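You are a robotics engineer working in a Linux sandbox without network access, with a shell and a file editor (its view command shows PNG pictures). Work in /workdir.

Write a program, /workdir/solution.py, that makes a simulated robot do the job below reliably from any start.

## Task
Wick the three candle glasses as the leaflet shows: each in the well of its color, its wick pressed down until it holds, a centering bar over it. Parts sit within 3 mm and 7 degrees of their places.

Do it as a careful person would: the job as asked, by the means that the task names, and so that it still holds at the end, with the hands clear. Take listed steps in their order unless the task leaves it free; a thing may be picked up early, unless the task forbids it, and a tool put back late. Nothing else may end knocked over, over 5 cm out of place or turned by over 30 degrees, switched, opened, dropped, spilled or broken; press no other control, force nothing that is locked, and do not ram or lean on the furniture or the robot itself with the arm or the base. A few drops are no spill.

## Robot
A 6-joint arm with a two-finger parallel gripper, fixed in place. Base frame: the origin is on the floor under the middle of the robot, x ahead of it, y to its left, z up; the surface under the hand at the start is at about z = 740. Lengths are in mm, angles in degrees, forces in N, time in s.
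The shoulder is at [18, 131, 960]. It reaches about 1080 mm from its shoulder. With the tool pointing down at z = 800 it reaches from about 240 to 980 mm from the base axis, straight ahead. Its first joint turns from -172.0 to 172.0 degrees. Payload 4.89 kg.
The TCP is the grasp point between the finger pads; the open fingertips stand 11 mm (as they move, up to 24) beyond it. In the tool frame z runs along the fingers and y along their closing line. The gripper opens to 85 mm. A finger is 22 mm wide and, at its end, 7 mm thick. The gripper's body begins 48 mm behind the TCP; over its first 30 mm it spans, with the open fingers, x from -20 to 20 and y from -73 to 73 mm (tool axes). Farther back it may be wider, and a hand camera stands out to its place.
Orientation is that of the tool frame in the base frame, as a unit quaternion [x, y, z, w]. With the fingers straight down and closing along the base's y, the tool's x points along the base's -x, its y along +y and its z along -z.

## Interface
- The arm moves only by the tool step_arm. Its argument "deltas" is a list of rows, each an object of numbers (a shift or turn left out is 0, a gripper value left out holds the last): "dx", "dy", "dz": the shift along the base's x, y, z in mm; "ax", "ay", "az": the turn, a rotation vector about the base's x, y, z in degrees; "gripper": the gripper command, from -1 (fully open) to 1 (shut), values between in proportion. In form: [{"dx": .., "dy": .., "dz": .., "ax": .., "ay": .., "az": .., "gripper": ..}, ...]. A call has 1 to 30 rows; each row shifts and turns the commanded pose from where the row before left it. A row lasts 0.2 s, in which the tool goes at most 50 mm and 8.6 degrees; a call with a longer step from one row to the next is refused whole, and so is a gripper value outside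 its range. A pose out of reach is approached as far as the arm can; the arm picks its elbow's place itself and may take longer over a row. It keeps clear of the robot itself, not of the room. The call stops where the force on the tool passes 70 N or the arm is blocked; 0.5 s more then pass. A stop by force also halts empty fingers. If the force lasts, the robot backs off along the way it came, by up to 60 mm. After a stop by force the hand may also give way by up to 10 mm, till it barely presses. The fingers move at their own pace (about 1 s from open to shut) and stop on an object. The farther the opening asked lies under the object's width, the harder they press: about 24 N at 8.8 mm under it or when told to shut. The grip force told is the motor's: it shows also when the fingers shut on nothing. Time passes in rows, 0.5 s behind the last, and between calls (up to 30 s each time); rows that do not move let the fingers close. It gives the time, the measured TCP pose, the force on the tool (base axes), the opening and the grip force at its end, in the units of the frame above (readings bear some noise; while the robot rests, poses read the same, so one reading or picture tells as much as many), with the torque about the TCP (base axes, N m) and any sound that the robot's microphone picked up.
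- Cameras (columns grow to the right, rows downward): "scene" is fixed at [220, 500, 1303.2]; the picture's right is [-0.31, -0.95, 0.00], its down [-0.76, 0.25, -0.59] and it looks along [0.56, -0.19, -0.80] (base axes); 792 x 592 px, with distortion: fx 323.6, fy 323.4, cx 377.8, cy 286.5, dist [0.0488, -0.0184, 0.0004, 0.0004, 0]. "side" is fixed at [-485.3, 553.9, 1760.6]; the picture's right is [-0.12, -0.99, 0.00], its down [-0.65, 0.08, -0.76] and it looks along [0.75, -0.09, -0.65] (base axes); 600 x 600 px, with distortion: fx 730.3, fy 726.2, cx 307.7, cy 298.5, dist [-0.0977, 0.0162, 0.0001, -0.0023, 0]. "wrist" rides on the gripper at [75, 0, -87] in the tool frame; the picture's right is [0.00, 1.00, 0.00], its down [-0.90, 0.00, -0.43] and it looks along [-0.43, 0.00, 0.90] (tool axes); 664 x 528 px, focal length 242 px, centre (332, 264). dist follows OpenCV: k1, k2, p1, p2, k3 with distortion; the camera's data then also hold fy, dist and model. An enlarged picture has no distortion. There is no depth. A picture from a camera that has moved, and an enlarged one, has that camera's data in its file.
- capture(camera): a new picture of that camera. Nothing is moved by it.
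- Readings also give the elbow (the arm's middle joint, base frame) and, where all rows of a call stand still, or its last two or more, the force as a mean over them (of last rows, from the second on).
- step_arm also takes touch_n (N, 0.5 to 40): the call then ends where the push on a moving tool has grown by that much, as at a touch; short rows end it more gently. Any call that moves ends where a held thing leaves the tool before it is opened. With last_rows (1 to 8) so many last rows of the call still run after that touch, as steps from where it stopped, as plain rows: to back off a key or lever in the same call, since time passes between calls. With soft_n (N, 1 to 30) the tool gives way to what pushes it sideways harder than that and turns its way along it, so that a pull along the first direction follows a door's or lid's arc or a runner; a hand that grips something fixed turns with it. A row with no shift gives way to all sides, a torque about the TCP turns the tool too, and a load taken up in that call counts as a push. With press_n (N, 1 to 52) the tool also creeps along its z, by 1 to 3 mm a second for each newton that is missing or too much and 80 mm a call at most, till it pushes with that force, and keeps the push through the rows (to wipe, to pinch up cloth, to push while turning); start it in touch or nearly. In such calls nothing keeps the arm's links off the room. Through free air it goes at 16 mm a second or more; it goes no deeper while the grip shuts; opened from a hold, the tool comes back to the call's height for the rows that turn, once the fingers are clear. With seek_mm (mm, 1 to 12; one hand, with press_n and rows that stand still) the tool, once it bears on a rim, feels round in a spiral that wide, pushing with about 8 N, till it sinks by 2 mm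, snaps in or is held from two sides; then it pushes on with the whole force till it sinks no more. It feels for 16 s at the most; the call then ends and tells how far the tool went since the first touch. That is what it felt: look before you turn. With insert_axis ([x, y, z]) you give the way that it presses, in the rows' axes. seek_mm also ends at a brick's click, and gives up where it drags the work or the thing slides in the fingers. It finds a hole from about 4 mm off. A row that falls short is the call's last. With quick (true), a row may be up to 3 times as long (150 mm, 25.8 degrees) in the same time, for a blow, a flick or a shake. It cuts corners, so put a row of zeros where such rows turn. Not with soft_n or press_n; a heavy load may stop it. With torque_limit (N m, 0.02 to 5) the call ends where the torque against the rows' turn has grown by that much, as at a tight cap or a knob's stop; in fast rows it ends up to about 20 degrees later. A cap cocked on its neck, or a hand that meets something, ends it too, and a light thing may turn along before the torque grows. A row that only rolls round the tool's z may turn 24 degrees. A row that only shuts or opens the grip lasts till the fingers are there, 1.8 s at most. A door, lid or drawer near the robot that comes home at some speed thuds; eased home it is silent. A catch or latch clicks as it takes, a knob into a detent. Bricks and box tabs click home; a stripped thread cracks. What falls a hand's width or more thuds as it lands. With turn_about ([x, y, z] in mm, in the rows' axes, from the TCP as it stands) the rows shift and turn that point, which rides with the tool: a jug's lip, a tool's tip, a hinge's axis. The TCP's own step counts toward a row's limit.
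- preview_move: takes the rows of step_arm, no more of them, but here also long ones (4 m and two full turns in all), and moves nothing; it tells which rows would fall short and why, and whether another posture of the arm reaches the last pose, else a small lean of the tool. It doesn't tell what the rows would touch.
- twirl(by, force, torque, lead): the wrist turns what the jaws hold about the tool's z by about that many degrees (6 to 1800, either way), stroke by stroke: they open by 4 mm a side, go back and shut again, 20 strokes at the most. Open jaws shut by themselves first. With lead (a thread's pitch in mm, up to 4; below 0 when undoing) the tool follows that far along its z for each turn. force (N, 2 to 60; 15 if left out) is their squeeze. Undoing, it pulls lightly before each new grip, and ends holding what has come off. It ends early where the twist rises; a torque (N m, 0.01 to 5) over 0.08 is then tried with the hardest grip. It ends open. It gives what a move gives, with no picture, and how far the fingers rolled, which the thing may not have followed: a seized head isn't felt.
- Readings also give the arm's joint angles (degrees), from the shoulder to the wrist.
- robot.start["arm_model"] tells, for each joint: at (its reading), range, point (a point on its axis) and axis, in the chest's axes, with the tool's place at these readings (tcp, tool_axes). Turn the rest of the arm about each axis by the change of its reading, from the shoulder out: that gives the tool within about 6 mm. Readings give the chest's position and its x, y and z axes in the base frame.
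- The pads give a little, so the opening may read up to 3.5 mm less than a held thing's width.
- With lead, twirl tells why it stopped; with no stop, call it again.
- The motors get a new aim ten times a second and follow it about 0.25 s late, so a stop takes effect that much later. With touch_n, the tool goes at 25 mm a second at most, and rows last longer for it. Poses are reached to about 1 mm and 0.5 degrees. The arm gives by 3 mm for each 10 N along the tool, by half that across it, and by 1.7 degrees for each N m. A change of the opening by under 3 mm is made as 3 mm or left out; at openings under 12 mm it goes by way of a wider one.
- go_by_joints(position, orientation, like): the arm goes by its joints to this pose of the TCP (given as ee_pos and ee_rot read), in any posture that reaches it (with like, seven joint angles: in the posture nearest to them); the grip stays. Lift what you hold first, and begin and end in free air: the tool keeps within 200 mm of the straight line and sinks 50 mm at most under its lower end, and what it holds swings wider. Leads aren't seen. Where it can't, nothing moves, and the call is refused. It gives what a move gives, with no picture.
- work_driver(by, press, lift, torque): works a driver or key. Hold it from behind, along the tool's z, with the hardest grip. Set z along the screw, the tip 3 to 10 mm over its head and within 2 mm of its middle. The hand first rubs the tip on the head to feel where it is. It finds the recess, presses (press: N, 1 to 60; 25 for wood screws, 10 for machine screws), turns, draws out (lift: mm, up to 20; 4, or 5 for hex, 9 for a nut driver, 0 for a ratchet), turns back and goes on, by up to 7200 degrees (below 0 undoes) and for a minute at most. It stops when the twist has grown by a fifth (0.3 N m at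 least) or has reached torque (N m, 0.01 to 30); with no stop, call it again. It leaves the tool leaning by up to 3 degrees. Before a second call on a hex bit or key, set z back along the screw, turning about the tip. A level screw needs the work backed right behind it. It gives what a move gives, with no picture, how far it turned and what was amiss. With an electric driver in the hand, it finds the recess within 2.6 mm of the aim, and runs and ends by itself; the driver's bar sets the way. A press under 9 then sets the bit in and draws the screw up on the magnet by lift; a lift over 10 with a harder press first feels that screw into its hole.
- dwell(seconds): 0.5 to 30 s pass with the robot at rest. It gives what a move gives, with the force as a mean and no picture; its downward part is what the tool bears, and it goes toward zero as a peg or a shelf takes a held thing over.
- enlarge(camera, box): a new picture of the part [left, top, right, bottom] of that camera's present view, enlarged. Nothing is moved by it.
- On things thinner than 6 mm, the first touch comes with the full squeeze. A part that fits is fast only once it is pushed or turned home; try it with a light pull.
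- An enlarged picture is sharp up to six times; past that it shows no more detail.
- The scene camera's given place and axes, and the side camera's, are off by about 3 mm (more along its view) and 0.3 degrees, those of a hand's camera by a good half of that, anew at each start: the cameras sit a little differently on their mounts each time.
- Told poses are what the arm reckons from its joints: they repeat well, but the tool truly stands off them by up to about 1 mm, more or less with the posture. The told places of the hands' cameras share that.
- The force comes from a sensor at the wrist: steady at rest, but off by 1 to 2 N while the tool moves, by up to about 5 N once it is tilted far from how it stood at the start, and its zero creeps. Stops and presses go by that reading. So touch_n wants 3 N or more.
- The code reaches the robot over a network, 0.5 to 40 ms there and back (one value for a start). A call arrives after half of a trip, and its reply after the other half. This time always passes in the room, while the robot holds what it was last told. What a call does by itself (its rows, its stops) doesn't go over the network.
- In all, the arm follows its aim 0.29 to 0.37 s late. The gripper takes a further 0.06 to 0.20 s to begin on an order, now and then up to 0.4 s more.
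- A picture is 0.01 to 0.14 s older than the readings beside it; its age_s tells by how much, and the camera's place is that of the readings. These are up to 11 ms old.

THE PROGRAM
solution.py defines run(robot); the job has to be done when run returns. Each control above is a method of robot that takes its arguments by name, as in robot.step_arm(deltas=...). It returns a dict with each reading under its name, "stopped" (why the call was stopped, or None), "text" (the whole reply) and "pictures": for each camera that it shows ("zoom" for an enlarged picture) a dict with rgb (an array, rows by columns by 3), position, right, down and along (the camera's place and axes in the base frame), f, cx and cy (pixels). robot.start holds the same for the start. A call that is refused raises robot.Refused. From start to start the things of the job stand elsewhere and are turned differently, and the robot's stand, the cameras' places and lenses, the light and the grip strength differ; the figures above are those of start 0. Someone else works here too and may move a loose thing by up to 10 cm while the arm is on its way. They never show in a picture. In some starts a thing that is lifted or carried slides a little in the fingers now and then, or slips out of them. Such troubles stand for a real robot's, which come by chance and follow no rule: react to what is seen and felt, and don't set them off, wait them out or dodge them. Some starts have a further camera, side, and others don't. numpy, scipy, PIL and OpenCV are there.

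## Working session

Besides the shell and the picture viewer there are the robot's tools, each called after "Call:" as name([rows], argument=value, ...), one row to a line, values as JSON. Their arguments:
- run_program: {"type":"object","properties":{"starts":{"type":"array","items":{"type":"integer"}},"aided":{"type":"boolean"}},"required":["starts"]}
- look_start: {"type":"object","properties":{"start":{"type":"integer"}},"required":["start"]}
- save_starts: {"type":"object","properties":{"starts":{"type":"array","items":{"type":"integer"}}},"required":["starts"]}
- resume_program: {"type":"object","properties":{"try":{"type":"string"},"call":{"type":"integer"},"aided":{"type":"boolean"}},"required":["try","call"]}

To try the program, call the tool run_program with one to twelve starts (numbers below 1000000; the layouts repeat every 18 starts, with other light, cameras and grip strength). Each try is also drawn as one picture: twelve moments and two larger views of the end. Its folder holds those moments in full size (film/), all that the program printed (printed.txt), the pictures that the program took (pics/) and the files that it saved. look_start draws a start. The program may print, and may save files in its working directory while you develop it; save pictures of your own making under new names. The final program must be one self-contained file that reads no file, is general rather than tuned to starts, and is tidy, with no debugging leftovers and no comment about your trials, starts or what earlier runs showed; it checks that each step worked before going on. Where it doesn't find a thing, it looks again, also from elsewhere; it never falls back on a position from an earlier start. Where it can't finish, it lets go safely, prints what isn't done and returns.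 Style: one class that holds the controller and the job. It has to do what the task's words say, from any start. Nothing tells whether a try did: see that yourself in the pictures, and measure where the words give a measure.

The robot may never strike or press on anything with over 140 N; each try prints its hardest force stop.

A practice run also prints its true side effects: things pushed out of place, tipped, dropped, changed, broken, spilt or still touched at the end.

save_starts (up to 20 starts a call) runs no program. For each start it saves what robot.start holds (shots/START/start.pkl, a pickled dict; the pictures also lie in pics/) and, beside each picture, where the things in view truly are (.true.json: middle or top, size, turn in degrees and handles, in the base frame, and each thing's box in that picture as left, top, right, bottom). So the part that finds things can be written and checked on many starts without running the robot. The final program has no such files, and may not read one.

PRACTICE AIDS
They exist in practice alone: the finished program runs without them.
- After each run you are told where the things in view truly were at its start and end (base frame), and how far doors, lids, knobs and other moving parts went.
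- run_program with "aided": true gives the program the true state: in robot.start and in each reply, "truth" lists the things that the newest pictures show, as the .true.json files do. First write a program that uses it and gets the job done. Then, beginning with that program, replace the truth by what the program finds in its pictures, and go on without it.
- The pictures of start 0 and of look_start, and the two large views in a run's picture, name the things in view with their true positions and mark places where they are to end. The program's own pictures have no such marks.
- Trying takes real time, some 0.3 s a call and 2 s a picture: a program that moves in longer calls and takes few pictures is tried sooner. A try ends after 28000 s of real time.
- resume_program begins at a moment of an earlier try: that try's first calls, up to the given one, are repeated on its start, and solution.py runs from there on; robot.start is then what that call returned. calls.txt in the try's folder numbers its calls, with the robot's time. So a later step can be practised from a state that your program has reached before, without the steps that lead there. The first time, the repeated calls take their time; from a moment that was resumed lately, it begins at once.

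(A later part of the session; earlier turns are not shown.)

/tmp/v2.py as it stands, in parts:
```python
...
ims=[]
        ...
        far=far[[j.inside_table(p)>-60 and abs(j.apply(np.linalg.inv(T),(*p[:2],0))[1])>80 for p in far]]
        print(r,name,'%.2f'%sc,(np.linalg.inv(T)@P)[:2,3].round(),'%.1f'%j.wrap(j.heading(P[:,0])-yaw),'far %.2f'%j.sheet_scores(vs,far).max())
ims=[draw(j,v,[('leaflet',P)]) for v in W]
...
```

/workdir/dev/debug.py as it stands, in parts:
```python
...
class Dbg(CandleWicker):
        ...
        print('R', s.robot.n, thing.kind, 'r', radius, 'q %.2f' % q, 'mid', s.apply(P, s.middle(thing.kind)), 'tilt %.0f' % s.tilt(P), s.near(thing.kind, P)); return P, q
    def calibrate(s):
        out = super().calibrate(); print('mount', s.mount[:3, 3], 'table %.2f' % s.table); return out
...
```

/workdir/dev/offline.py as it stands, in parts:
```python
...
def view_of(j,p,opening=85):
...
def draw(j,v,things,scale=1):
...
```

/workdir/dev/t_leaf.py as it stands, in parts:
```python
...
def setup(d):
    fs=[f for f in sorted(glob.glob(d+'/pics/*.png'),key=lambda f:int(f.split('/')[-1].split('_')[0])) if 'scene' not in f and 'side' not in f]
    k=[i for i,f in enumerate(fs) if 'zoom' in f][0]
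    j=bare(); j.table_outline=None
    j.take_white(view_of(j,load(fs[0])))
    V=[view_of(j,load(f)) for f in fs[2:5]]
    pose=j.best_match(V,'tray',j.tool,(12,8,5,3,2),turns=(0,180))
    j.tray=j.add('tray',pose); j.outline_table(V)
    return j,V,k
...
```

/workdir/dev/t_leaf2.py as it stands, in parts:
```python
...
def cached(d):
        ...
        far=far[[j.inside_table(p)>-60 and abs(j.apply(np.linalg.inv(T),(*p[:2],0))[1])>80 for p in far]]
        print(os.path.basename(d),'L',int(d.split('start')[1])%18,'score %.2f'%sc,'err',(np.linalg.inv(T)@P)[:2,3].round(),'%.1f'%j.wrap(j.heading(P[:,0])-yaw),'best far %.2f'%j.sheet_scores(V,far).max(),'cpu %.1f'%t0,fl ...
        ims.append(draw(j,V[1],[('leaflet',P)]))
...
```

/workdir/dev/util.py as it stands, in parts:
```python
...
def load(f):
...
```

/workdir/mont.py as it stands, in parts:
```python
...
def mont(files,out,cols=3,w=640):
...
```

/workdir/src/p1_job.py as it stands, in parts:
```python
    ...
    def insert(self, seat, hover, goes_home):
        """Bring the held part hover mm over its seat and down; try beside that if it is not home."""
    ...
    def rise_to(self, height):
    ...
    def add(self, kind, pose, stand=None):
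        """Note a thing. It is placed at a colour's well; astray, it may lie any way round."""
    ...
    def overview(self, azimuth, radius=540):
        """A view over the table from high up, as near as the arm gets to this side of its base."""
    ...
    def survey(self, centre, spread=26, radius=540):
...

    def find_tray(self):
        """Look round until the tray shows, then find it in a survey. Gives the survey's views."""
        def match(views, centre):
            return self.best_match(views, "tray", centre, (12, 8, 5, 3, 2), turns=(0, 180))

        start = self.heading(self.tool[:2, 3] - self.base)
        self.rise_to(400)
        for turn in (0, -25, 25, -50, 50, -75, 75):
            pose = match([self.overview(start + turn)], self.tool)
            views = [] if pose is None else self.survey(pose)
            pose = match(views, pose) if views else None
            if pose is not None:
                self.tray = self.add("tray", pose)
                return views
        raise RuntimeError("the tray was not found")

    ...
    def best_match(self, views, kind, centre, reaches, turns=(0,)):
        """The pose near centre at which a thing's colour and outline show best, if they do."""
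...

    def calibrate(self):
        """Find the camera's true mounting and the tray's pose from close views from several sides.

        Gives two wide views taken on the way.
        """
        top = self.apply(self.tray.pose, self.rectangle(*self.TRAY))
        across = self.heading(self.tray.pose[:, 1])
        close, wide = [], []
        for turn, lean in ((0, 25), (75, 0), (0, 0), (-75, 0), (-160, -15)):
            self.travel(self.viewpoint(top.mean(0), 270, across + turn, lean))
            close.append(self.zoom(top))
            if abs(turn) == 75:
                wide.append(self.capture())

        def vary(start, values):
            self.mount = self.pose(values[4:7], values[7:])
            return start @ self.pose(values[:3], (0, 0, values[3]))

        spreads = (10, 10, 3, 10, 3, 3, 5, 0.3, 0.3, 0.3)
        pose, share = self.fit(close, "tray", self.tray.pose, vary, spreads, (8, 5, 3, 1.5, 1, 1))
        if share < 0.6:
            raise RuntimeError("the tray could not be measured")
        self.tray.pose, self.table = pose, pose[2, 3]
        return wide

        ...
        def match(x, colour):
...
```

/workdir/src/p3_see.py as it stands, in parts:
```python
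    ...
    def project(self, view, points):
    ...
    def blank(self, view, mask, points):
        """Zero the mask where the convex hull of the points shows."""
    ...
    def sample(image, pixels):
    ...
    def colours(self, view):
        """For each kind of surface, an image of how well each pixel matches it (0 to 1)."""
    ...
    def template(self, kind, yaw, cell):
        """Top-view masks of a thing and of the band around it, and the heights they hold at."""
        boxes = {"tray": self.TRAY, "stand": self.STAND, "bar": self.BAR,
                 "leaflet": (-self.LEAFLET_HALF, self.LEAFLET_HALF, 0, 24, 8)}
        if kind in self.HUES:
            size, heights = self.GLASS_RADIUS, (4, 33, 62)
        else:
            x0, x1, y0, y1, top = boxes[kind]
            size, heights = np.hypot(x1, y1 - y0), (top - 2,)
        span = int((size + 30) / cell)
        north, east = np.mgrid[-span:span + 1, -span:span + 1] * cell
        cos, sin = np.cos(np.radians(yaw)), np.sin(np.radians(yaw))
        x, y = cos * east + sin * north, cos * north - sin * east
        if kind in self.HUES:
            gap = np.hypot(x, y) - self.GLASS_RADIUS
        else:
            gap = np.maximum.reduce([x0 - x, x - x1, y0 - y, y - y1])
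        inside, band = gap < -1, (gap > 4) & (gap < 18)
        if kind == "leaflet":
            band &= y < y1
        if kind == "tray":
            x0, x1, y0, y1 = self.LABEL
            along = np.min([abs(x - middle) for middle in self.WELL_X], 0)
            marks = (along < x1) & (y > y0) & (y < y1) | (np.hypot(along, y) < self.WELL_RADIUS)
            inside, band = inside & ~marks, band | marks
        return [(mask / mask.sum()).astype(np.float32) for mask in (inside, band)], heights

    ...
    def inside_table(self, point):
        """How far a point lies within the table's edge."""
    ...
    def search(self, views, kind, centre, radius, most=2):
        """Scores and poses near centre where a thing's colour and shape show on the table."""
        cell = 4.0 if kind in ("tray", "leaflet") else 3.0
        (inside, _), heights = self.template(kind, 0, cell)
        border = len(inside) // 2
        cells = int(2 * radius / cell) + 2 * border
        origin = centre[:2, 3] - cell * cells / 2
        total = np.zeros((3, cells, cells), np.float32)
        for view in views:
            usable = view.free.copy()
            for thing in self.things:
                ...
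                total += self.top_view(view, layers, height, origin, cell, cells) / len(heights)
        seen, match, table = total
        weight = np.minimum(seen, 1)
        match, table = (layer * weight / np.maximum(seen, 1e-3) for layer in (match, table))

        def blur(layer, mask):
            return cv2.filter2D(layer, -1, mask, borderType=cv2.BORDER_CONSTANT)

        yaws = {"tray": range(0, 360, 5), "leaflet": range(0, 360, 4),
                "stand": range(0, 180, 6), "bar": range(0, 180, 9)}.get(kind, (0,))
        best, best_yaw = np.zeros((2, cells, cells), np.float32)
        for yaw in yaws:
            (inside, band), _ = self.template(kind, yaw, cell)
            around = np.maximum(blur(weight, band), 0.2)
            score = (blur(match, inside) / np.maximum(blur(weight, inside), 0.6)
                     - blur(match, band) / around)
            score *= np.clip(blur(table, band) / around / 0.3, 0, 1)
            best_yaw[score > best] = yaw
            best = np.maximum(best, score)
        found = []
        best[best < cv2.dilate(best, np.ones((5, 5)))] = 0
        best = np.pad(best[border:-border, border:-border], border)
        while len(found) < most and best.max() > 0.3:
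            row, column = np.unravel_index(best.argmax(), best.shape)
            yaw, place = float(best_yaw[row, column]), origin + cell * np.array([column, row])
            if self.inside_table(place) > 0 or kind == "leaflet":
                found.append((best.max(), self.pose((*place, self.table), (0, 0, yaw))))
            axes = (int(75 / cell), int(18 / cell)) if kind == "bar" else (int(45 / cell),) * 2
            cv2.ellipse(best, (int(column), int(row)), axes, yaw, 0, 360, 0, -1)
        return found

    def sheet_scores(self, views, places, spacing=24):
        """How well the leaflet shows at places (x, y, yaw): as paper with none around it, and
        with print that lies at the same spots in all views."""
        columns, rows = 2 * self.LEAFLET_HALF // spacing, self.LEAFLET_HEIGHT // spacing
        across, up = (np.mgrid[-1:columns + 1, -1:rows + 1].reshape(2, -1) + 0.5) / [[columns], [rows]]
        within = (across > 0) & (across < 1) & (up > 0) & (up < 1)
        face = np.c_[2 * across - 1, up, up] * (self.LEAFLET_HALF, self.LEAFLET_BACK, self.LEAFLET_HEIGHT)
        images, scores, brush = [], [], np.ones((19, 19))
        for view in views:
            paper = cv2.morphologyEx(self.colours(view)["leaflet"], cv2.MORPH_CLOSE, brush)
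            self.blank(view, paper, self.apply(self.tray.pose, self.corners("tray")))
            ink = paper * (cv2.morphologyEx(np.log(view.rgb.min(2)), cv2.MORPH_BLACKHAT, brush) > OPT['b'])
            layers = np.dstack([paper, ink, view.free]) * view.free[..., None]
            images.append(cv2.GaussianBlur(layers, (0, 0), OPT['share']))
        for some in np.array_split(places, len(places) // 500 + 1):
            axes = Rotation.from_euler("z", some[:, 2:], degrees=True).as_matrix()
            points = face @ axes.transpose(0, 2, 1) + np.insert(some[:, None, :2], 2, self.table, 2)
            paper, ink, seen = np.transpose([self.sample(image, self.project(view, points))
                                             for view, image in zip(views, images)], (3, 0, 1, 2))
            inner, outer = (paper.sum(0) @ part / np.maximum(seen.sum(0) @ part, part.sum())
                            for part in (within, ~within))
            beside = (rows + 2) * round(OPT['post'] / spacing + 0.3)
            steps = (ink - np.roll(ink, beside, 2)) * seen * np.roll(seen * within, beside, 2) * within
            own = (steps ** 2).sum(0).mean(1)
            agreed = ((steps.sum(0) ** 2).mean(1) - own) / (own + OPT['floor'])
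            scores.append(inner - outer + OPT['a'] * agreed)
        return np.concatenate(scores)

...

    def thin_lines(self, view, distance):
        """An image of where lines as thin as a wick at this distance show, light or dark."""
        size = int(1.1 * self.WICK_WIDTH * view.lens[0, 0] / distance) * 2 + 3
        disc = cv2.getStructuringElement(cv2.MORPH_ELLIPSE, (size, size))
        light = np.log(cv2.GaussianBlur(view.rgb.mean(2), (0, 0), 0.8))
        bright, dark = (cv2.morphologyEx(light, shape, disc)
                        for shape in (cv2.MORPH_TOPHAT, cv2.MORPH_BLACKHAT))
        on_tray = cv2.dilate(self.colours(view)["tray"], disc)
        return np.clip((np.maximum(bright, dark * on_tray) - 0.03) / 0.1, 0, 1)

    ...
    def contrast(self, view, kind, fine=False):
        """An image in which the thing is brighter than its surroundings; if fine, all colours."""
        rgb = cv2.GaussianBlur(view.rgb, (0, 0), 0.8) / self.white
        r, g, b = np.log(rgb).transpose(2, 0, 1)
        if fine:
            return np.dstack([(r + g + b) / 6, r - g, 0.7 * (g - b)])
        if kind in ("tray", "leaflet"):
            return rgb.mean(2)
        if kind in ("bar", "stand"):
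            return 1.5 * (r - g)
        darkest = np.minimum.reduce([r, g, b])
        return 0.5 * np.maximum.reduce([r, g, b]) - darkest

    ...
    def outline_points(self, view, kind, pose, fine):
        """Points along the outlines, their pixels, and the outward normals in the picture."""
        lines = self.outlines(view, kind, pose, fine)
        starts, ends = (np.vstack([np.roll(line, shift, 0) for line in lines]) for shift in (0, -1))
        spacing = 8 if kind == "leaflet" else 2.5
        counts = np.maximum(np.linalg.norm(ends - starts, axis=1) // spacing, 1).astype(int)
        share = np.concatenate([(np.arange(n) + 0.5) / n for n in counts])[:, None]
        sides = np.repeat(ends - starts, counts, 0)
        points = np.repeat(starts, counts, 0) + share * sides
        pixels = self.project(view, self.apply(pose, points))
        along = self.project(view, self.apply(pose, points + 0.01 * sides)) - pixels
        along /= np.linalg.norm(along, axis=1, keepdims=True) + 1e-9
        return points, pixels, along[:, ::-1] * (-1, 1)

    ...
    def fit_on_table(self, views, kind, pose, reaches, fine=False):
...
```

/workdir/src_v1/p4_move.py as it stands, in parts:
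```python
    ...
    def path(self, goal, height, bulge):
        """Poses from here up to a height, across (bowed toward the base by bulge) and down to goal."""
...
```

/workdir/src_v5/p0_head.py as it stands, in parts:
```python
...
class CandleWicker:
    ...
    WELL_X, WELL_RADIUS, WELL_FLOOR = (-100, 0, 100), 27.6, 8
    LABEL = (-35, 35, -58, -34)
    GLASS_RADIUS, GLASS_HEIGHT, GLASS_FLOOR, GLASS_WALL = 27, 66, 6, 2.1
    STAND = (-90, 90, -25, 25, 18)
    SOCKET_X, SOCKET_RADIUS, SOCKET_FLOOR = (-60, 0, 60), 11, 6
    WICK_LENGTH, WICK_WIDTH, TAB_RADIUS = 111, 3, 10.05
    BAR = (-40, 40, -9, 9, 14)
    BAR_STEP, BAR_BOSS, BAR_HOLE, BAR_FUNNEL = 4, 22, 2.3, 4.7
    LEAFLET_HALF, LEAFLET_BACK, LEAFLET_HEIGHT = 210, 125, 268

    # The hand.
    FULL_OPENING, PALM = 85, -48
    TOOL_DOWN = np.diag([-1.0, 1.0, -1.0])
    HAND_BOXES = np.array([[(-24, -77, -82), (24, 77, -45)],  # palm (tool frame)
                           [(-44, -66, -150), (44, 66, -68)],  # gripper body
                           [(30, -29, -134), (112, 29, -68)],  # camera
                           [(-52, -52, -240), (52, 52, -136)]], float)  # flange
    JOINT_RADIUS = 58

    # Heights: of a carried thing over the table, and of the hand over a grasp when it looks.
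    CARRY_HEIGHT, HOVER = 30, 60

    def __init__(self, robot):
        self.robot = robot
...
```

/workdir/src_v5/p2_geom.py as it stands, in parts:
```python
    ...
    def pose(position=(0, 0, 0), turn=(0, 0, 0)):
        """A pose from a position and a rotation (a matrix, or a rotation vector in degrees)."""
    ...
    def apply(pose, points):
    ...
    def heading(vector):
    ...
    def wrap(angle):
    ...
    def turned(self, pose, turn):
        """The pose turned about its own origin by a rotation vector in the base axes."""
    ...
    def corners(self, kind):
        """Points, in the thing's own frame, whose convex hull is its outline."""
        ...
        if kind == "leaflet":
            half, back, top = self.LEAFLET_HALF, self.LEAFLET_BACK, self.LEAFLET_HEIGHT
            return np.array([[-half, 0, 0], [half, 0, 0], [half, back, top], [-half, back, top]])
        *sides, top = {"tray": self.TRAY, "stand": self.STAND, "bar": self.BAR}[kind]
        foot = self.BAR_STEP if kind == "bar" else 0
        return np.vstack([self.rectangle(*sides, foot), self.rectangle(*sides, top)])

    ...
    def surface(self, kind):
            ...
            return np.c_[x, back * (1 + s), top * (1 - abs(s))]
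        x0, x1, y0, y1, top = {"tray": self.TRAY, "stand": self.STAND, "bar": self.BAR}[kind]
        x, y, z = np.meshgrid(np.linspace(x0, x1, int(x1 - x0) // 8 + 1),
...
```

View /workdir/m.png

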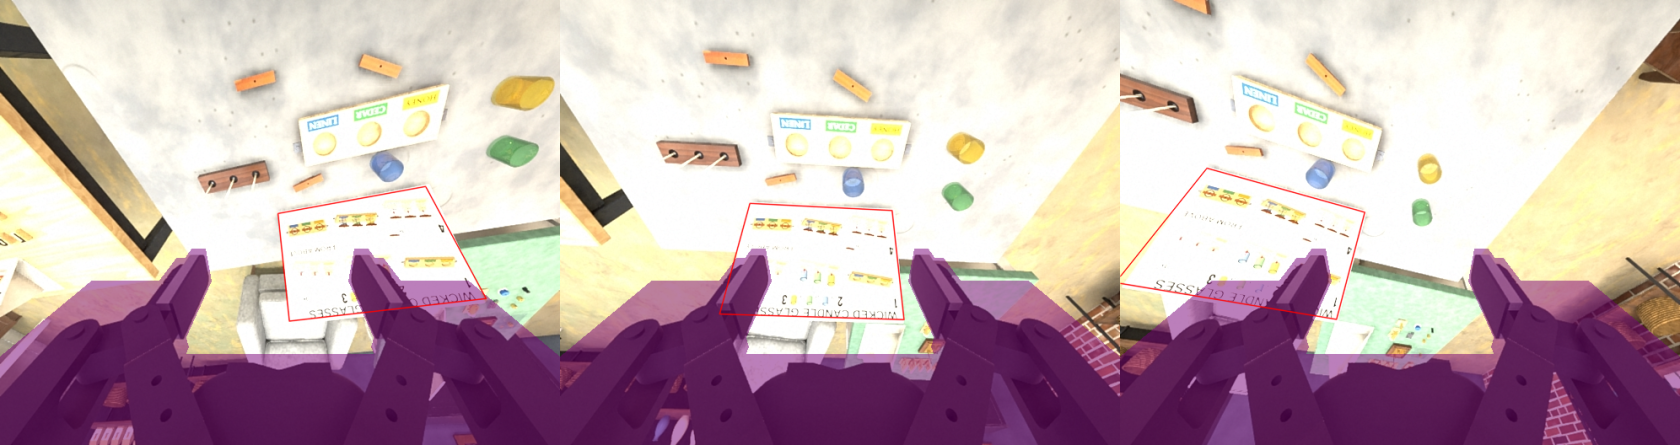

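```bash
cd /workdir && python3 - <<'E'
def sub(p,*pairs):
    s=open(p).read()
    for a,b in pairs:
        assert s.count(a)==1,(p,a,s.count(a))
        s=s.replace(a,b)
    open(p,'w').write(s)
p='/workdir/src/p3_see.py'; s=open(p).read()
a=s.index("    def sheet_scores"); b=s.index("    def thin_lines")
s=s[:a]+'''    def paper_layers(self, view):
        """An image of where paper shows, where print shows on it, and where the hand is not."""
        brush = np.ones((19, 19))
        paper = cv2.morphologyEx(self.colours(view)["leaflet"], cv2.MORPH_CLOSE, brush)
        self.blank(view, paper, self.apply(self.tray.pose, self.corners("tray")))
        dark = cv2.morphologyEx(np.log(view.rgb.min(2)), cv2.MORPH_BLACKHAT, brush) > 0.2
        layers = np.dstack([paper, paper * dark, view.free]) * view.free[..., None]
        return cv2.GaussianBlur(layers, (0, 0), 2)

    def leaflet_scores(self, views, places, spacing):
        """How well the leaflet's face shows at places (x, y, yaw), sampled every spacing mm.

        It is paper with none around it, and its print lies at the same spots in all views.
        """
        columns, rows = 2 * self.LEAFLET_HALF // spacing, self.LEAFLET_HEIGHT // spacing
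        across, up = (np.mgrid[-1:columns + 1, -1:rows + 1].reshape(2, -1) + 0.5) / [[columns], [rows]]
        within = (across > 0) & (across < 1) & (up > 0) & (up < 1)
        face = np.c_[2 * across - 1, up, up] * (self.LEAFLET_HALF, self.LEAFLET_BACK, self.LEAFLET_HEIGHT)
        beside = (rows + 2) * round(30 / spacing)
        images, scores = [self.paper_layers(view) for view in views], []
        for some in np.array_split(places, len(places) * len(face) // 100000 + 1):
            axes = Rotation.from_euler("z", some[:, 2:], degrees=True).as_matrix()
            points = face @ axes.transpose(0, 2, 1) + np.insert(some[:, None, :2], 2, self.table, 2)
            paper, ink, seen = np.moveaxis([self.sample(image, self.project(view, points))
                                            for view, image in zip(views, images)], 3, 0)
            inner, outer = (paper.sum(0) @ part / np.maximum(seen.sum(0) @ part, part.sum())
                            for part in (within, ~within))
            steps = (ink - np.roll(ink, beside, 2)) * seen * within * np.roll(seen * within, beside, 2)
            own = (steps ** 2).sum(0).mean(1)
            agreed = ((steps.sum(0) ** 2).mean(1) - own) / (own + 0.03) / (len(views) - 1)
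            scores.append(inner - outer + 2 * agreed)
        return np.concatenate(scores)

    def search_leaflet(self, views):
        """The best score and pose of a leaflet that stands on the table and faces the robot."""
        random = np.random.default_rng(0)
        places = random.uniform(-1, 1, (60000, 3)) * (600, 600, 50) + (*self.tray.pose[:2, 3], 0)
        places = places[[self.inside_table(place) > -60 for place in places]]
        places[:, 2] += self.heading((places[:, :2] - self.base).T) - 90
        for spacing, spread in ((28, 20), (20, 10), (12, 5), (8, 2)):
            best = places[np.argsort(self.leaflet_scores(views, places, spacing))[-50:]]
            places = np.repeat(best, 20, 0) + random.normal(0, (spread, spread, spread / 4), (1000, 3))
        scores = self.leaflet_scores(views, places, 8)
        x, y, yaw = places[scores.argmax()]
        return scores.max(), self.pose((x, y, self.table), (0, 0, yaw))

'''+s[b:]
open(p,'w').write(s)
sub(p,
('''        boxes = {"tray": self.TRAY, "stand": self.STAND, "bar": self.BAR,
                 "leaflet": (-self.LEAFLET_HALF, self.LEAFLET_HALF, 0, 24, 8)}
''',''),
('x0, x1, y0, y1, top = boxes[kind]','x0, x1, y0, y1, top = {"tray": self.TRAY, "stand": self.STAND, "bar": self.BAR}[kind]'),
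('''        if kind == "leaflet":
            band &= y < y1
''',''),
('cell = 4.0 if kind in ("tray", "leaflet") else 3.0','cell = 4.0 if kind == "tray" else 3.0'),
('''        yaws = {"tray": range(0, 360, 5), "leaflet": range(0, 360, 4),
                "stand": range(0, 180, 6), "bar": range(0, 180, 9)}.get(kind, (0,))
''','''        yaws = {"tray": range(0, 360, 5), "stand": range(0, 180, 6), "bar": range(0, 180, 9)}.get(kind, (0,))
'''),
('if self.inside_table(place) > 0 or kind == "leaflet":','if self.inside_table(place) > 0:'),
('''        if kind in ("tray", "leaflet"):
            return rgb.mean(2)''','''        if kind == "tray":
            return rgb.mean(2)'''),
('''        spacing = 8 if kind == "leaflet" else 2.5
        counts = np.maximum(np.linalg.norm(ends - starts, axis=1) // spacing, 1).astype(int)''','''        counts = np.maximum(np.linalg.norm(ends - starts, axis=1) // 2.5, 1).astype(int)'''))
sub('/workdir/src/p0_head.py',('210, 125, 268','210, 134, 265'))
s=open('/workdir/src/p1_job.py').read()
a=s.index("    def find_tray"); b=s.index("    def calibrate")
print(s[a:b])
E
sed -i 's/j.sheet_scores(V,far)/j.leaflet_scores(V,far,24)/' dev/t_leaf2.py; sed -i 's/j.sheet_scores(vs,far)/j.leaflet_scores(vs,far,24)/' /tmp/v2.py
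python3 /tmp/v2.py; rm -f m.png; timeout 560 python3 dev/t_leaf2.py 034 033 031 2>&1 | cut -c1-110
```

```text
    def find_tray(self):
        """Look round until the tray shows, then find it in a survey. Gives the survey's views."""
        def match(views, centre):
            return self.best_match(views, "tray", centre, (12, 8, 5, 3, 2), turns=(0, 180))

        start = self.heading(self.tool[:2, 3] - self.base)
        self.rise_to(400)
        for turn in (0, -25, 25, -50, 50, -75, 75):
            pose = match([self.overview(start + turn)], self.tool)
            views = [] if pose is None else self.survey(pose)
            pose = match(views, pose) if views else None
            if pose is not None:
                self.tray = self.add("tray", pose)
                return views
        raise RuntimeError("the tray was not found")

    def find_leaflet(self, views):
        for _ in range(2):
            pose = self.best_match(views, "leaflet", self.tray.pose, (16, 10, 6, 3))
            if pose is not None:
                self.add("leaflet", pose)
                return
            views = self.survey(self.tray.pose, 16, 680)

    def best_match(self, views, kind, centre, reaches, turns=(0,)):
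        """The pose near centre at which a thing's colour and outline show best, if they do."""
        matches = [(0, None)]
        for (score, pose), turn in product(self.search(views, kind, centre, 600, 3), turns):
            pose, share = self.fit_on_table(views, kind, self.turned(pose, (0, 0, turn)), reaches)
            if share > 0.33:
                matches.append((score * share, pose))
        return max(matches, key=lambda match: match[0])[1]


033_start109 second 1.49 [132.  38.] -68.7 far 1.31
033_start109 all 1.42 [1. 5.] 2.2 far 1.11
031_start109 second 1.49 [134.  37.] -68.5 far 1.33
031_start109 all 1.41 [4. 6.] 2.4 far 1.09
034_start1008 L 0 score 1.84 err [-6. -0.] 0.7 best far 1.56 cpu 3.2
034_start1009 L 1 score 1.71 err [ 3. -3.] 0.9 best far 1.13 cpu 3.1
034_start1010 L 2 score 1.64 err [-3.  1.] -0.1 best far 1.18 cpu 3.0
034_start1011 L 3 score 2.09 err [-1. -5.] -0.8 best far 1.25 cpu 3.1
034_start1012 L 4 score 2.10 err [ 3. -1.] 1.5 best far 1.27 cpu 3.1
034_start1013 L 5 score 1.79 err [1. 2.] 0.4 best far 1.19 cpu 3.2
034_start1014 L 6 score 2.09 err [-0. -3.] 0.1 best far 1.30 cpu 3.2
034_start1015 L 7 score 2.08 err [9. 3.] 3.2 best far 1.43 cpu 3.3
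034_start1016 L 8 score 1.93 err [-3.  3.] -1.4 best far 1.21 cpu 3.2
033_start109 L 1 score 1.25 err [  80. -109.] -65.1 best far 1.09 cpu 3.5
033_start400 L 4 score 2.12 err [3. 1.] 0.9 best far 1.24 cpu 3.0
033_start401 L 5 score 1.79 err [ 2. -2.] -0.6 best far 1.22 cpu 3.0
033_start402 L 6 score 2.09 err [1. 2.] -0.0 best far 1.34 cpu 3.0
033_start403 L 7 score 2.03 err [12. -2.] 3.0 best far 1.39 cpu 3.0
033_start404 L 8 score 1.94 err [1. 1.] -0.2 best far 1.20 cpu 3.1
033_start405 L 9 score 1.86 err [1. 8.] 0.2 best far 1.32 cpu 3.1
033_start406 L 10 score 1.68 err [ 5. -4.] 1.8 best far 1.03 cpu 3.2
033_start407 L 11 score 1.61 err [-32.  10.] -0.9 best far 1.04 cpu 3.1
033_start408 L 12 score 1.33 err [ 7. -8.] 2.4 best far 1.01 cpu 2.6
033_start409 L 13 score 1.99 err [1. 4.] -0.3 best far 1.28 cpu 3.1
033_start410 L 14 score 1.19 err [90. -1.] -2.8 best far 1.03 cpu 3.4
031_start105 L 15 score 2.10 err [-0.  1.] 0.3 best far 1.33 cpu 3.2
031_start109 L 1 score 1.21 err [ 70. -87.] -63.0 best far 1.03 cpu 3.4
031_start204 L 6 score 2.01 err [-6. -2.] -0.5 best far 1.38 cpu 3.0
031_start243 L 9 score 2.01 err [2. 6.] 0.1 best far 1.32 cpu 3.1
031_start262 L 10 score 1.69 err [ 2. -2.] 1.5 best far 1.02 cpu 3.0
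031_start345 L 3 score 2.09 err [-6. -1.] -0.9 best far 1.22 cpu 3.0
031_start350 L 8 score 1.99 err [-3. -3.] -0.9 best far 1.22 cpu 3.1
031_start364 L 4 score 2.01 err [3. 5.] 0.9 best far 1.22 cpu 2.9
```

```bash
cd /workdir && cat > /tmp/v3.py <<'E'
import sys; sys.path.insert(0,'/workdir/dev')
from t_leaf2 import *
ims=[]
for r in sys.argv[1:]:
    j,V=cached('/workdir/runs/'+r)
    sc,P=j.search_leaflet(V)
    ims+=[draw(j,v,[('leaflet',P)]) for v in V]+[(j.paper_layers(V[1])*255).astype(np.uint8)]
mont(ims,'/workdir/m.png',4,480)
E
rm -f m.png; python3 /tmp/v3.py 033_start407 033_start408 033_start410
```

```text
(no output)
```

View /workdir/m.png

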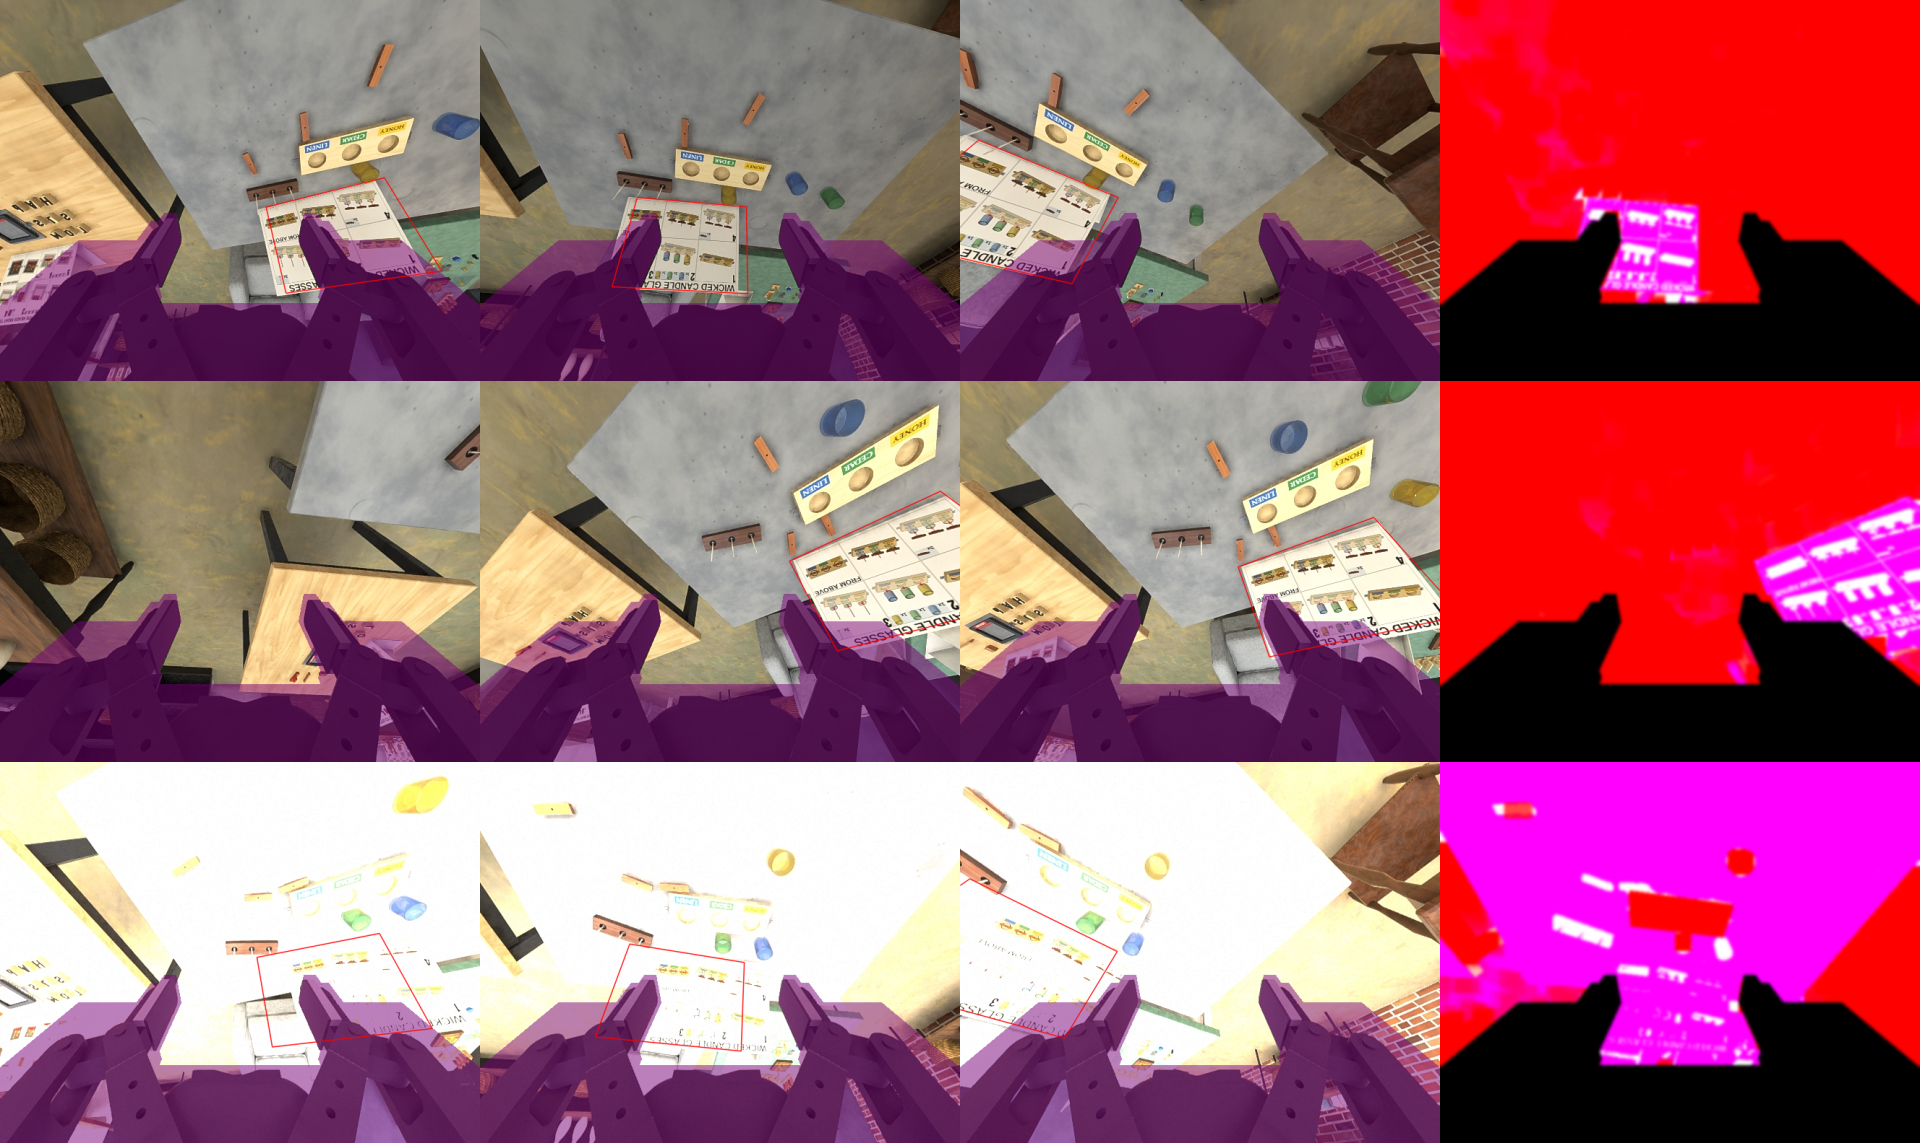

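```bash
cd /workdir && python3 - <<'E'
def sub(p,*pairs):
    s=open(p).read()
    for a,b in pairs:
        assert s.count(a)==1,(p,a,s.count(a))
        s=s.replace(a,b)
    open(p,'w').write(s)
sub('/workdir/src/p3_see.py',('''        if kind == "tray":
            return rgb.mean(2)''','''        if kind in ("tray", "leaflet"):
            return rgb.mean(2)'''))
sub('/workdir/dev/t_leaf.py',("V=[view_of(j,load(f)) for f in fs[2:5]]","V=[view_of(j,load(f)) for f in (fs[2:5] if 'start109' in d or 'start410' in d else fs[k-3:k])]"))
sub('/workdir/dev/t_leaf2.py',("'best far %.2f'%j.leaflet_scores(V,far,24).max(),'cpu %.1f'%t0,flush=True)","'true %.2f'%j.leaflet_scores(V,np.array([[*foot,yaw]]),8)[0],*[' | fit %.2f %s %.1f'%(q,(np.linalg.inv(T)@Q)[:2,3].round(),j.wrap(j.heading(Q[:,0])-yaw)) for Q,q in (j.fit_on_table(V,'leaflet',P,r) for r in ((30,16,10,6,3),(16,10,6,3)))],flush=True)"))
E
rm /tmp/leaf_*; (timeout 560 python3 dev/t_leaf2.py 034 033 > /tmp/a.txt 2>&1 &  timeout 560 python3 dev/t_leaf2.py 031 021 > /tmp/b.txt 2>&1; wait); cat /tmp/a.txt /tmp/b.txt | cut -c1-140
```

```text
034_start1008 L 0 score 1.63 err [ 1. -3.] 1.1 true 1.62  | fit 0.70 [-1.  3.] 0.2  | fit 0.69 [-1.  3.] 0.2
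034_start1009 L 1 score 1.71 err [ 3. -3.] 0.9 true 1.69  | fit 0.67 [1. 6.] 0.1  | fit 0.67 [1. 6.] 0.1
034_start1010 L 2 score 1.64 err [-3.  1.] -0.1 true 1.63  | fit 0.62 [-1.  7.] 0.3  | fit 0.62 [-1.  7.] 0.3
034_start1011 L 3 score 2.09 err [-1. -5.] -0.8 true 2.03  | fit 0.58 [-0. -1.] -0.5  | fit 0.58 [-0. -1.] -0.5
034_start1012 L 4 score 2.10 err [ 3. -1.] 1.5 true 2.09  | fit 0.51 [1. 4.] 0.7  | fit 0.51 [1. 4.] 0.7
034_start1013 L 5 score 1.79 err [1. 2.] 0.4 true 1.78  | fit 0.62 [0. 8.] -0.2  | fit 0.62 [0. 8.] -0.2
034_start1014 L 6 score 2.09 err [-0. -3.] 0.1 true 2.08  | fit 0.55 [1. 1.] -0.0  | fit 0.55 [1. 1.] -0.1
034_start1015 L 7 score 2.08 err [9. 3.] 3.2 true 2.02  | fit 0.24 [ 8. 17.] 3.1  | fit 0.24 [ 8. 17.] 3.1
034_start1016 L 8 score 1.93 err [-3.  3.] -1.4 true 1.90  | fit 0.55 [-0.  3.] -0.7  | fit 0.55 [-0.  3.] -0.7
033_start109 L 1 score 1.25 err [  80. -109.] -65.1 true 1.00  | fit 0.05 [  73. -112.] -61.9  | fit 0.06 [  73. -112.] -61.8
033_start400 L 4 score 2.12 err [3. 1.] 0.9 true 2.10  | fit 0.50 [3. 1.] 0.6  | fit 0.50 [3. 1.] 0.6
033_start401 L 5 score 1.79 err [ 2. -2.] -0.6 true 1.78  | fit 0.53 [3. 4.] -0.2  | fit 0.53 [3. 4.] -0.2
033_start402 L 6 score 2.09 err [1. 2.] -0.0 true 2.08  | fit 0.62 [1. 5.] -0.3  | fit 0.63 [1. 5.] -0.3
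033_start403 L 7 score 2.03 err [12. -2.] 3.0 true 1.98  | fit 0.30 [ 8. 19.] 3.4  | fit 0.30 [ 8. 19.] 3.3
033_start404 L 8 score 1.94 err [1. 1.] -0.2 true 1.94  | fit 0.70 [1. 4.] -0.3  | fit 0.70 [1. 4.] -0.3
033_start405 L 9 score 1.86 err [1. 8.] 0.2 true 1.79  | fit 0.53 [1. 9.] -0.0  | fit 0.53 [1. 9.] -0.0
033_start406 L 10 score 1.68 err [ 5. -4.] 1.8 true 1.66  | fit 0.68 [-0.  6.] -0.2  | fit 0.68 [-0.  6.] -0.2
033_start407 L 11 score 1.61 err [-32.  10.] -0.9 true 1.52  | fit 0.65 [-0.  9.] -0.7  | fit 0.40 [-29.   8.] -0.4
033_start408 L 12 score 2.06 err [-1. -2.] -0.1 true 2.04  | fit 0.63 [-3.  3.] -0.2  | fit 0.63 [-3.  3.] -0.2
033_start409 L 13 score 1.99 err [1. 4.] -0.3 true 1.95  | fit 0.60 [1. 6.] -0.1  | fit 0.60 [1. 6.] -0.1
033_start410 L 14 score 1.19 err [90. -1.] -2.8 true 1.13  | fit 0.06 [109. -24.] 2.0  | fit 0.07 [ 97. -22.] 1.7
031_start105 L 15 score 2.10 err [-0.  1.] 0.3 true 2.10  | fit 0.64 [-0.  4.] 0.5  | fit 0.64 [-0.  4.] 0.5
031_start109 L 1 score 1.21 err [ 70. -87.] -63.0 true 0.96  | fit 0.05 [ 62. -84.] -67.3  | fit 0.05 [ 66. -84.] -66.0
031_start204 L 6 score 2.05 err [-4. -0.] -0.4 true 2.03  | fit 0.69 [-3.  2.] -0.4  | fit 0.69 [-3.  2.] -0.4
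031_start243 L 9 score 2.01 err [2. 6.] 0.1 true 1.96  | fit 0.68 [1. 6.] 0.0  | fit 0.68 [1. 6.] 0.0
031_start262 L 10 score 1.69 err [ 2. -2.] 1.5 true 1.68  | fit 0.78 [-2.  3.] -0.1  | fit 0.78 [-2.  3.] -0.1
031_start345 L 3 score 2.09 err [-6. -1.] -0.9 true 2.05  | fit 0.55 [-4.  1.] -0.6  | fit 0.55 [-4.  1.] -0.6
031_start350 L 8 score 1.99 err [-3. -3.] -0.9 true 1.97  | fit 0.67 [-1.  2.] -0.3  | fit 0.67 [-1.  2.] -0.3
031_start364 L 4 score 2.01 err [3. 5.] 0.9 true 1.96  | fit 0.49 [1. 6.] 0.5  | fit 0.49 [1. 6.] 0.5
021_start100 L 10 score 1.60 err [ 7. -0.] 1.8 true 1.58  | fit 0.67 [ 3. 11.] 0.1  | fit 0.67 [ 3. 11.] 0.1
021_start101 L 11 score 1.75 err [-2. -2.] -1.9 true 1.73  | fit 0.70 [3. 4.] -0.6  | fit 0.70 [3. 4.] -0.6
021_start102 L 12 score 1.99 err [ 1. -1.] -0.7 true 1.97  | fit 0.67 [2. 3.] -0.5  | fit 0.67 [2. 3.] -0.5
021_start103 L 13 score 1.98 err [1. 2.] -0.3 true 1.97  | fit 0.53 [1. 1.] -0.2  | fit 0.53 [1. 1.] -0.2
021_start104 L 14 score 2.01 err [4. 4.] -0.1 true 1.95  | fit 0.64 [2. 5.] -0.8  | fit 0.64 [2. 5.] -0.8
021_start105 L 15 score 2.06 err [ 5. -0.] 1.8 true 2.03  | fit 0.69 [0. 4.] 0.5  | fit 0.70 [0. 4.] 0.5
021_start106 L 16 score 1.62 err [-10. -12.] -0.5 true 1.41  | fit 0.72 [-4.  0.] 0.5  | fit 0.72 [-4.  0.] 0.5
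021_start107 L 17 score 1.95 err [-1.  4.] -0.1 true 1.93  | fit 0.57 [-1.  5.] -0.0  | fit 0.57 [-1.  5.] -0.0
021_start108 L 0 score 1.63 err [4. 2.] 0.1 true 1.62  | fit 0.70 [3. 5.] 0.0  | fit 0.70 [3. 5.] 0.0
/021_start109 skip IndexError('list index out of range')
021_start110 L 2 score 1.68 err [ 1. -3.] -0.5 true 1.67  | fit 0.62 [1. 5.] -0.0  | fit 0.62 [1. 5.] -0.0
021_start111 L 3 score 1.99 err [-1.  3.] -0.7 true 1.97  | fit 0.58 [0. 2.] -0.5  | fit 0.58 [0. 2.] -0.5
```

```bash
cd /workdir && python3 - <<'E'
def sub(p,*pairs):
    s=open(p).read()
    for a,b in pairs:
        assert s.count(a)==1,(p,a,s.count(a))
        s=s.replace(a,b)
    open(p,'w').write(s)
p='/workdir/src/p1_job.py'; s=open(p).read()
a=s.index("    def find_tray"); b=s.index("    def calibrate")
s=s[:a]+'''    def find_tray(self):
        """Look round until the tray shows, then find it in a survey. Gives the survey's views."""
        start = self.heading(self.tool[:2, 3] - self.base)
        self.rise_to(400)
        for turn in (0, -25, 25, -50, 50, -75, 75):
            pose = self.match_tray([self.overview(start + turn)], self.tool)
            views = [] if pose is None else self.survey(pose)
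            pose = self.match_tray(views, pose) if views else None
            if pose is not None:
                self.tray = self.add("tray", pose)
                return views
        raise RuntimeError("the tray was not found")

    def match_tray(self, views, centre):
        """The pose near centre at which the tray's colour and outline show best, if they do."""
        matches = [(0, None)]
        for (score, pose), turn in product(self.search(views, "tray", centre, 600, 3), (0, 180)):
            pose, share = self.fit_on_table(views, "tray", self.turned(pose, (0, 0, turn)), (12, 8, 5, 3, 2))
            if share > 0.33:
                matches.append((score * share, pose))
        return max(matches, key=lambda match: match[0])[1]

    def find_leaflet(self, views):
        """The hand has to keep clear of it. If its outline is unclear, look from more places."""
        score, pose = self.search_leaflet(views)
        pose, share = self.fit_on_table(views, "leaflet", pose, (30, 16, 10, 6, 3))
        if share < 0.45 or score < 1.3:
            score, pose = self.search_leaflet(views + self.survey(self.tray.pose, 16, 680))
        if score > 1:
            self.add("leaflet", pose)

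'''+s[b:]
open(p,'w').write(s)
sub('/workdir/src/p2_geom.py',('''            half, back, top = self.LEAFLET_HALF, self.LEAFLET_BACK, self.LEAFLET_HEIGHT
            x, s = (a.ravel() for a in np.meshgrid(np.linspace(-half, half, 25),
                                                   np.linspace(-1, 1, 41)))
            return np.c_[x, back * (1 + s), top * (1 - abs(s))]
''','''            size = np.array([self.LEAFLET_HALF, self.LEAFLET_BACK, self.LEAFLET_HEIGHT])
            x, y = np.mgrid[-1:1:27j, -1:1:41j].reshape(2, -1)
            return np.c_[x, y, 1 - abs(y)] * (size + self.LEAFLET_BERTH) + (0, self.LEAFLET_BACK, 0)
'''))
sub('/workdir/src/p0_head.py',('''    # Heights: of a carried''','''    # Extra room kept round the leaflet, which is too light to be felt when it is brushed.
    LEAFLET_BERTH = (14, 8, 8)

    # Heights: of a carried'''))
sub('/workdir/dev/t_leaf.py',("j.best_match(V,'tray',j.tool,(12,8,5,3,2),turns=(0,180))","j.match_tray(V,j.tool)"))
sub('/workdir/dev/debug.py',("    def calibrate(s):","    def search_leaflet(s, views):\n        sc, P = super().search_leaflet(views); print('leaflet', len(views), 'score %.2f' % sc, P[:2, 3], '%.1f' % s.heading(P[:, 0])); return sc, P\n    def calibrate(s):"))
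E
grep -n "OPT" src/*.py; ./mk.sh && awk 'length>110' solution.py | head -3 | cut -c1-60; cat ev.sh; sed -n '/def paper_layers/,/return cv2/p' solution.py
python3 dev/t_leaf2.py 034_start1015 033_start403 | cut -c1-90
python3 - <<'E'
p='/workdir/src/p3_see.py'; s=open(p).read()
s=s.replace('''        paper = cv2.morphologyEx(self.colours(view)["leaflet"], cv2.MORPH_CLOSE, brush)
        self.blank(view, paper, self.apply(self.tray.pose, self.corners("tray")))
''','''        paper = cv2.morphologyEx(self.colours(view)["leaflet"], cv2.MORPH_CLOSE, brush)
''').replace('''        layers = np.dstack([paper, paper * dark, view.free]) * view.free[..., None]
''','''        layers = np.dstack([paper, paper * dark, view.free]) * view.free[..., None]
        self.blank(view, layers, self.apply(self.tray.pose, self.corners("tray")))
''').replace("and where the hand is not.","and where neither hand nor tray is.")
open(p,'w').write(s)
E
python3 dev/t_leaf2.py 034_start1015 033_start403 033_start410 034_start1011 | cut -c1-90; python3 /tmp/v2.py
```

```text
    def __init__(s, r): s.r = r; s.start = r.start; s.Refuse
            odd = [l[:70] for l in out['text'].split('\n') i
            if odd: print('  .' if 'as was asked' in out['te
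#!/bin/sh
# events of a run batch: ev.sh NNN[_startK] width lines
for d in /workdir/runs/$1*; do echo "== ${d##*/} $(grep -o 'gf [0-9.]*' $d/log.txt | head -1)"; grep -v "^  [fhp.] \|^mount\|^map\|heard: snap\|All three" $d/log.txt | grep -v "${4:-^G }" | grep -v "T [0-9]* \(.* glass .*781.0\]\|wick .*81[01].0\]\|centering bar .*817.0\]\) tilt 0" | cut -c1-${2:-170} | head -${3:-14}; done
    def paper_layers(self, view):
        """An image of where paper shows, where print shows on it, and where the hand is not."""
        brush = np.ones((19, 19))
        paper = cv2.morphologyEx(self.colours(view)["leaflet"], cv2.MORPH_CLOSE, brush)
        self.blank(view, paper, self.apply(self.tray.pose, self.corners("tray")))
        dark = cv2.morphologyEx(np.log(view.rgb.min(2)), cv2.MORPH_BLACKHAT, brush) > 0.2
        layers = np.dstack([paper, paper * dark, view.free]) * view.free[..., None]
        return cv2.GaussianBlur(layers, (0, 0), 2)
034_start1015 L 7 score 2.08 err [9. 3.] 3.2 true 2.02  | fit 0.24 [ 8. 17.] 3.1  | fit 0.
033_start403 L 7 score 2.03 err [12. -2.] 3.0 true 1.98  | fit 0.30 [ 8. 19.] 3.4  | fit 0
034_start1015 L 7 score 1.99 err [13.  4.] 4.4 true 1.92  | fit 0.24 [ 8. 17.] 3.1  | fit 
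033_start403 L 7 score 1.92 err [10. -4.] 2.9 true 1.86  | fit 0.31 [ 9. 18.] 3.4  | fit 0
033_start410 L 14 score 1.19 err [81.  0.] -2.6 true 1.13  | fit 0.07 [ 99. -24.] 2.5  | f
034_start1011 L 3 score 2.09 err [-2. -5.] -1.1 true 2.03  | fit 0.58 [-0. -1.] -0.5  | fi
033_start109 second 1.50 [134.  38.] -69.1 far 1.31
033_start109 all 1.42 [2. 5.] 2.1 far 1.11
031_start109 second 1.49 [136.  37.] -69.0 far 1.33
031_start109 all 1.41 [4. 6.] 2.6 far 1.09
```

```bash
cd /workdir && python3 - <<'E'
p='/workdir/src/p3_see.py'; s=open(p).read()
s=s.replace('''        self.blank(view, layers, self.apply(self.tray.pose, self.corners("tray")))
''','').replace('''        paper = cv2.morphologyEx(self.colours(view)["leaflet"], cv2.MORPH_CLOSE, brush)
''','''        paper = cv2.morphologyEx(self.colours(view)["leaflet"], cv2.MORPH_CLOSE, brush)
        self.blank(view, paper, self.apply(self.tray.pose, self.corners("tray")))
''').replace("and where neither hand nor tray is.","and where the hand is not.")
open(p,'w').write(s)
E
./mk.sh final && awk 'length>110' solution.py; ./mk.sh; sed -n '/def paper_layers/,/return cv2/p' solution.py
```

```text
    def paper_layers(self, view):
        """An image of where paper shows, where print shows on it, and where the hand is not."""
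        brush = np.ones((19, 19))
        paper = cv2.morphologyEx(self.colours(view)["leaflet"], cv2.MORPH_CLOSE, brush)
        self.blank(view, paper, self.apply(self.tray.pose, self.corners("tray")))
        dark = cv2.morphologyEx(np.log(view.rgb.min(2)), cv2.MORPH_BLACKHAT, brush) > 0.2
        layers = np.dstack([paper, paper * dark, view.free]) * view.free[..., None]
        return cv2.GaussianBlur(layers, (0, 0), 2)
```

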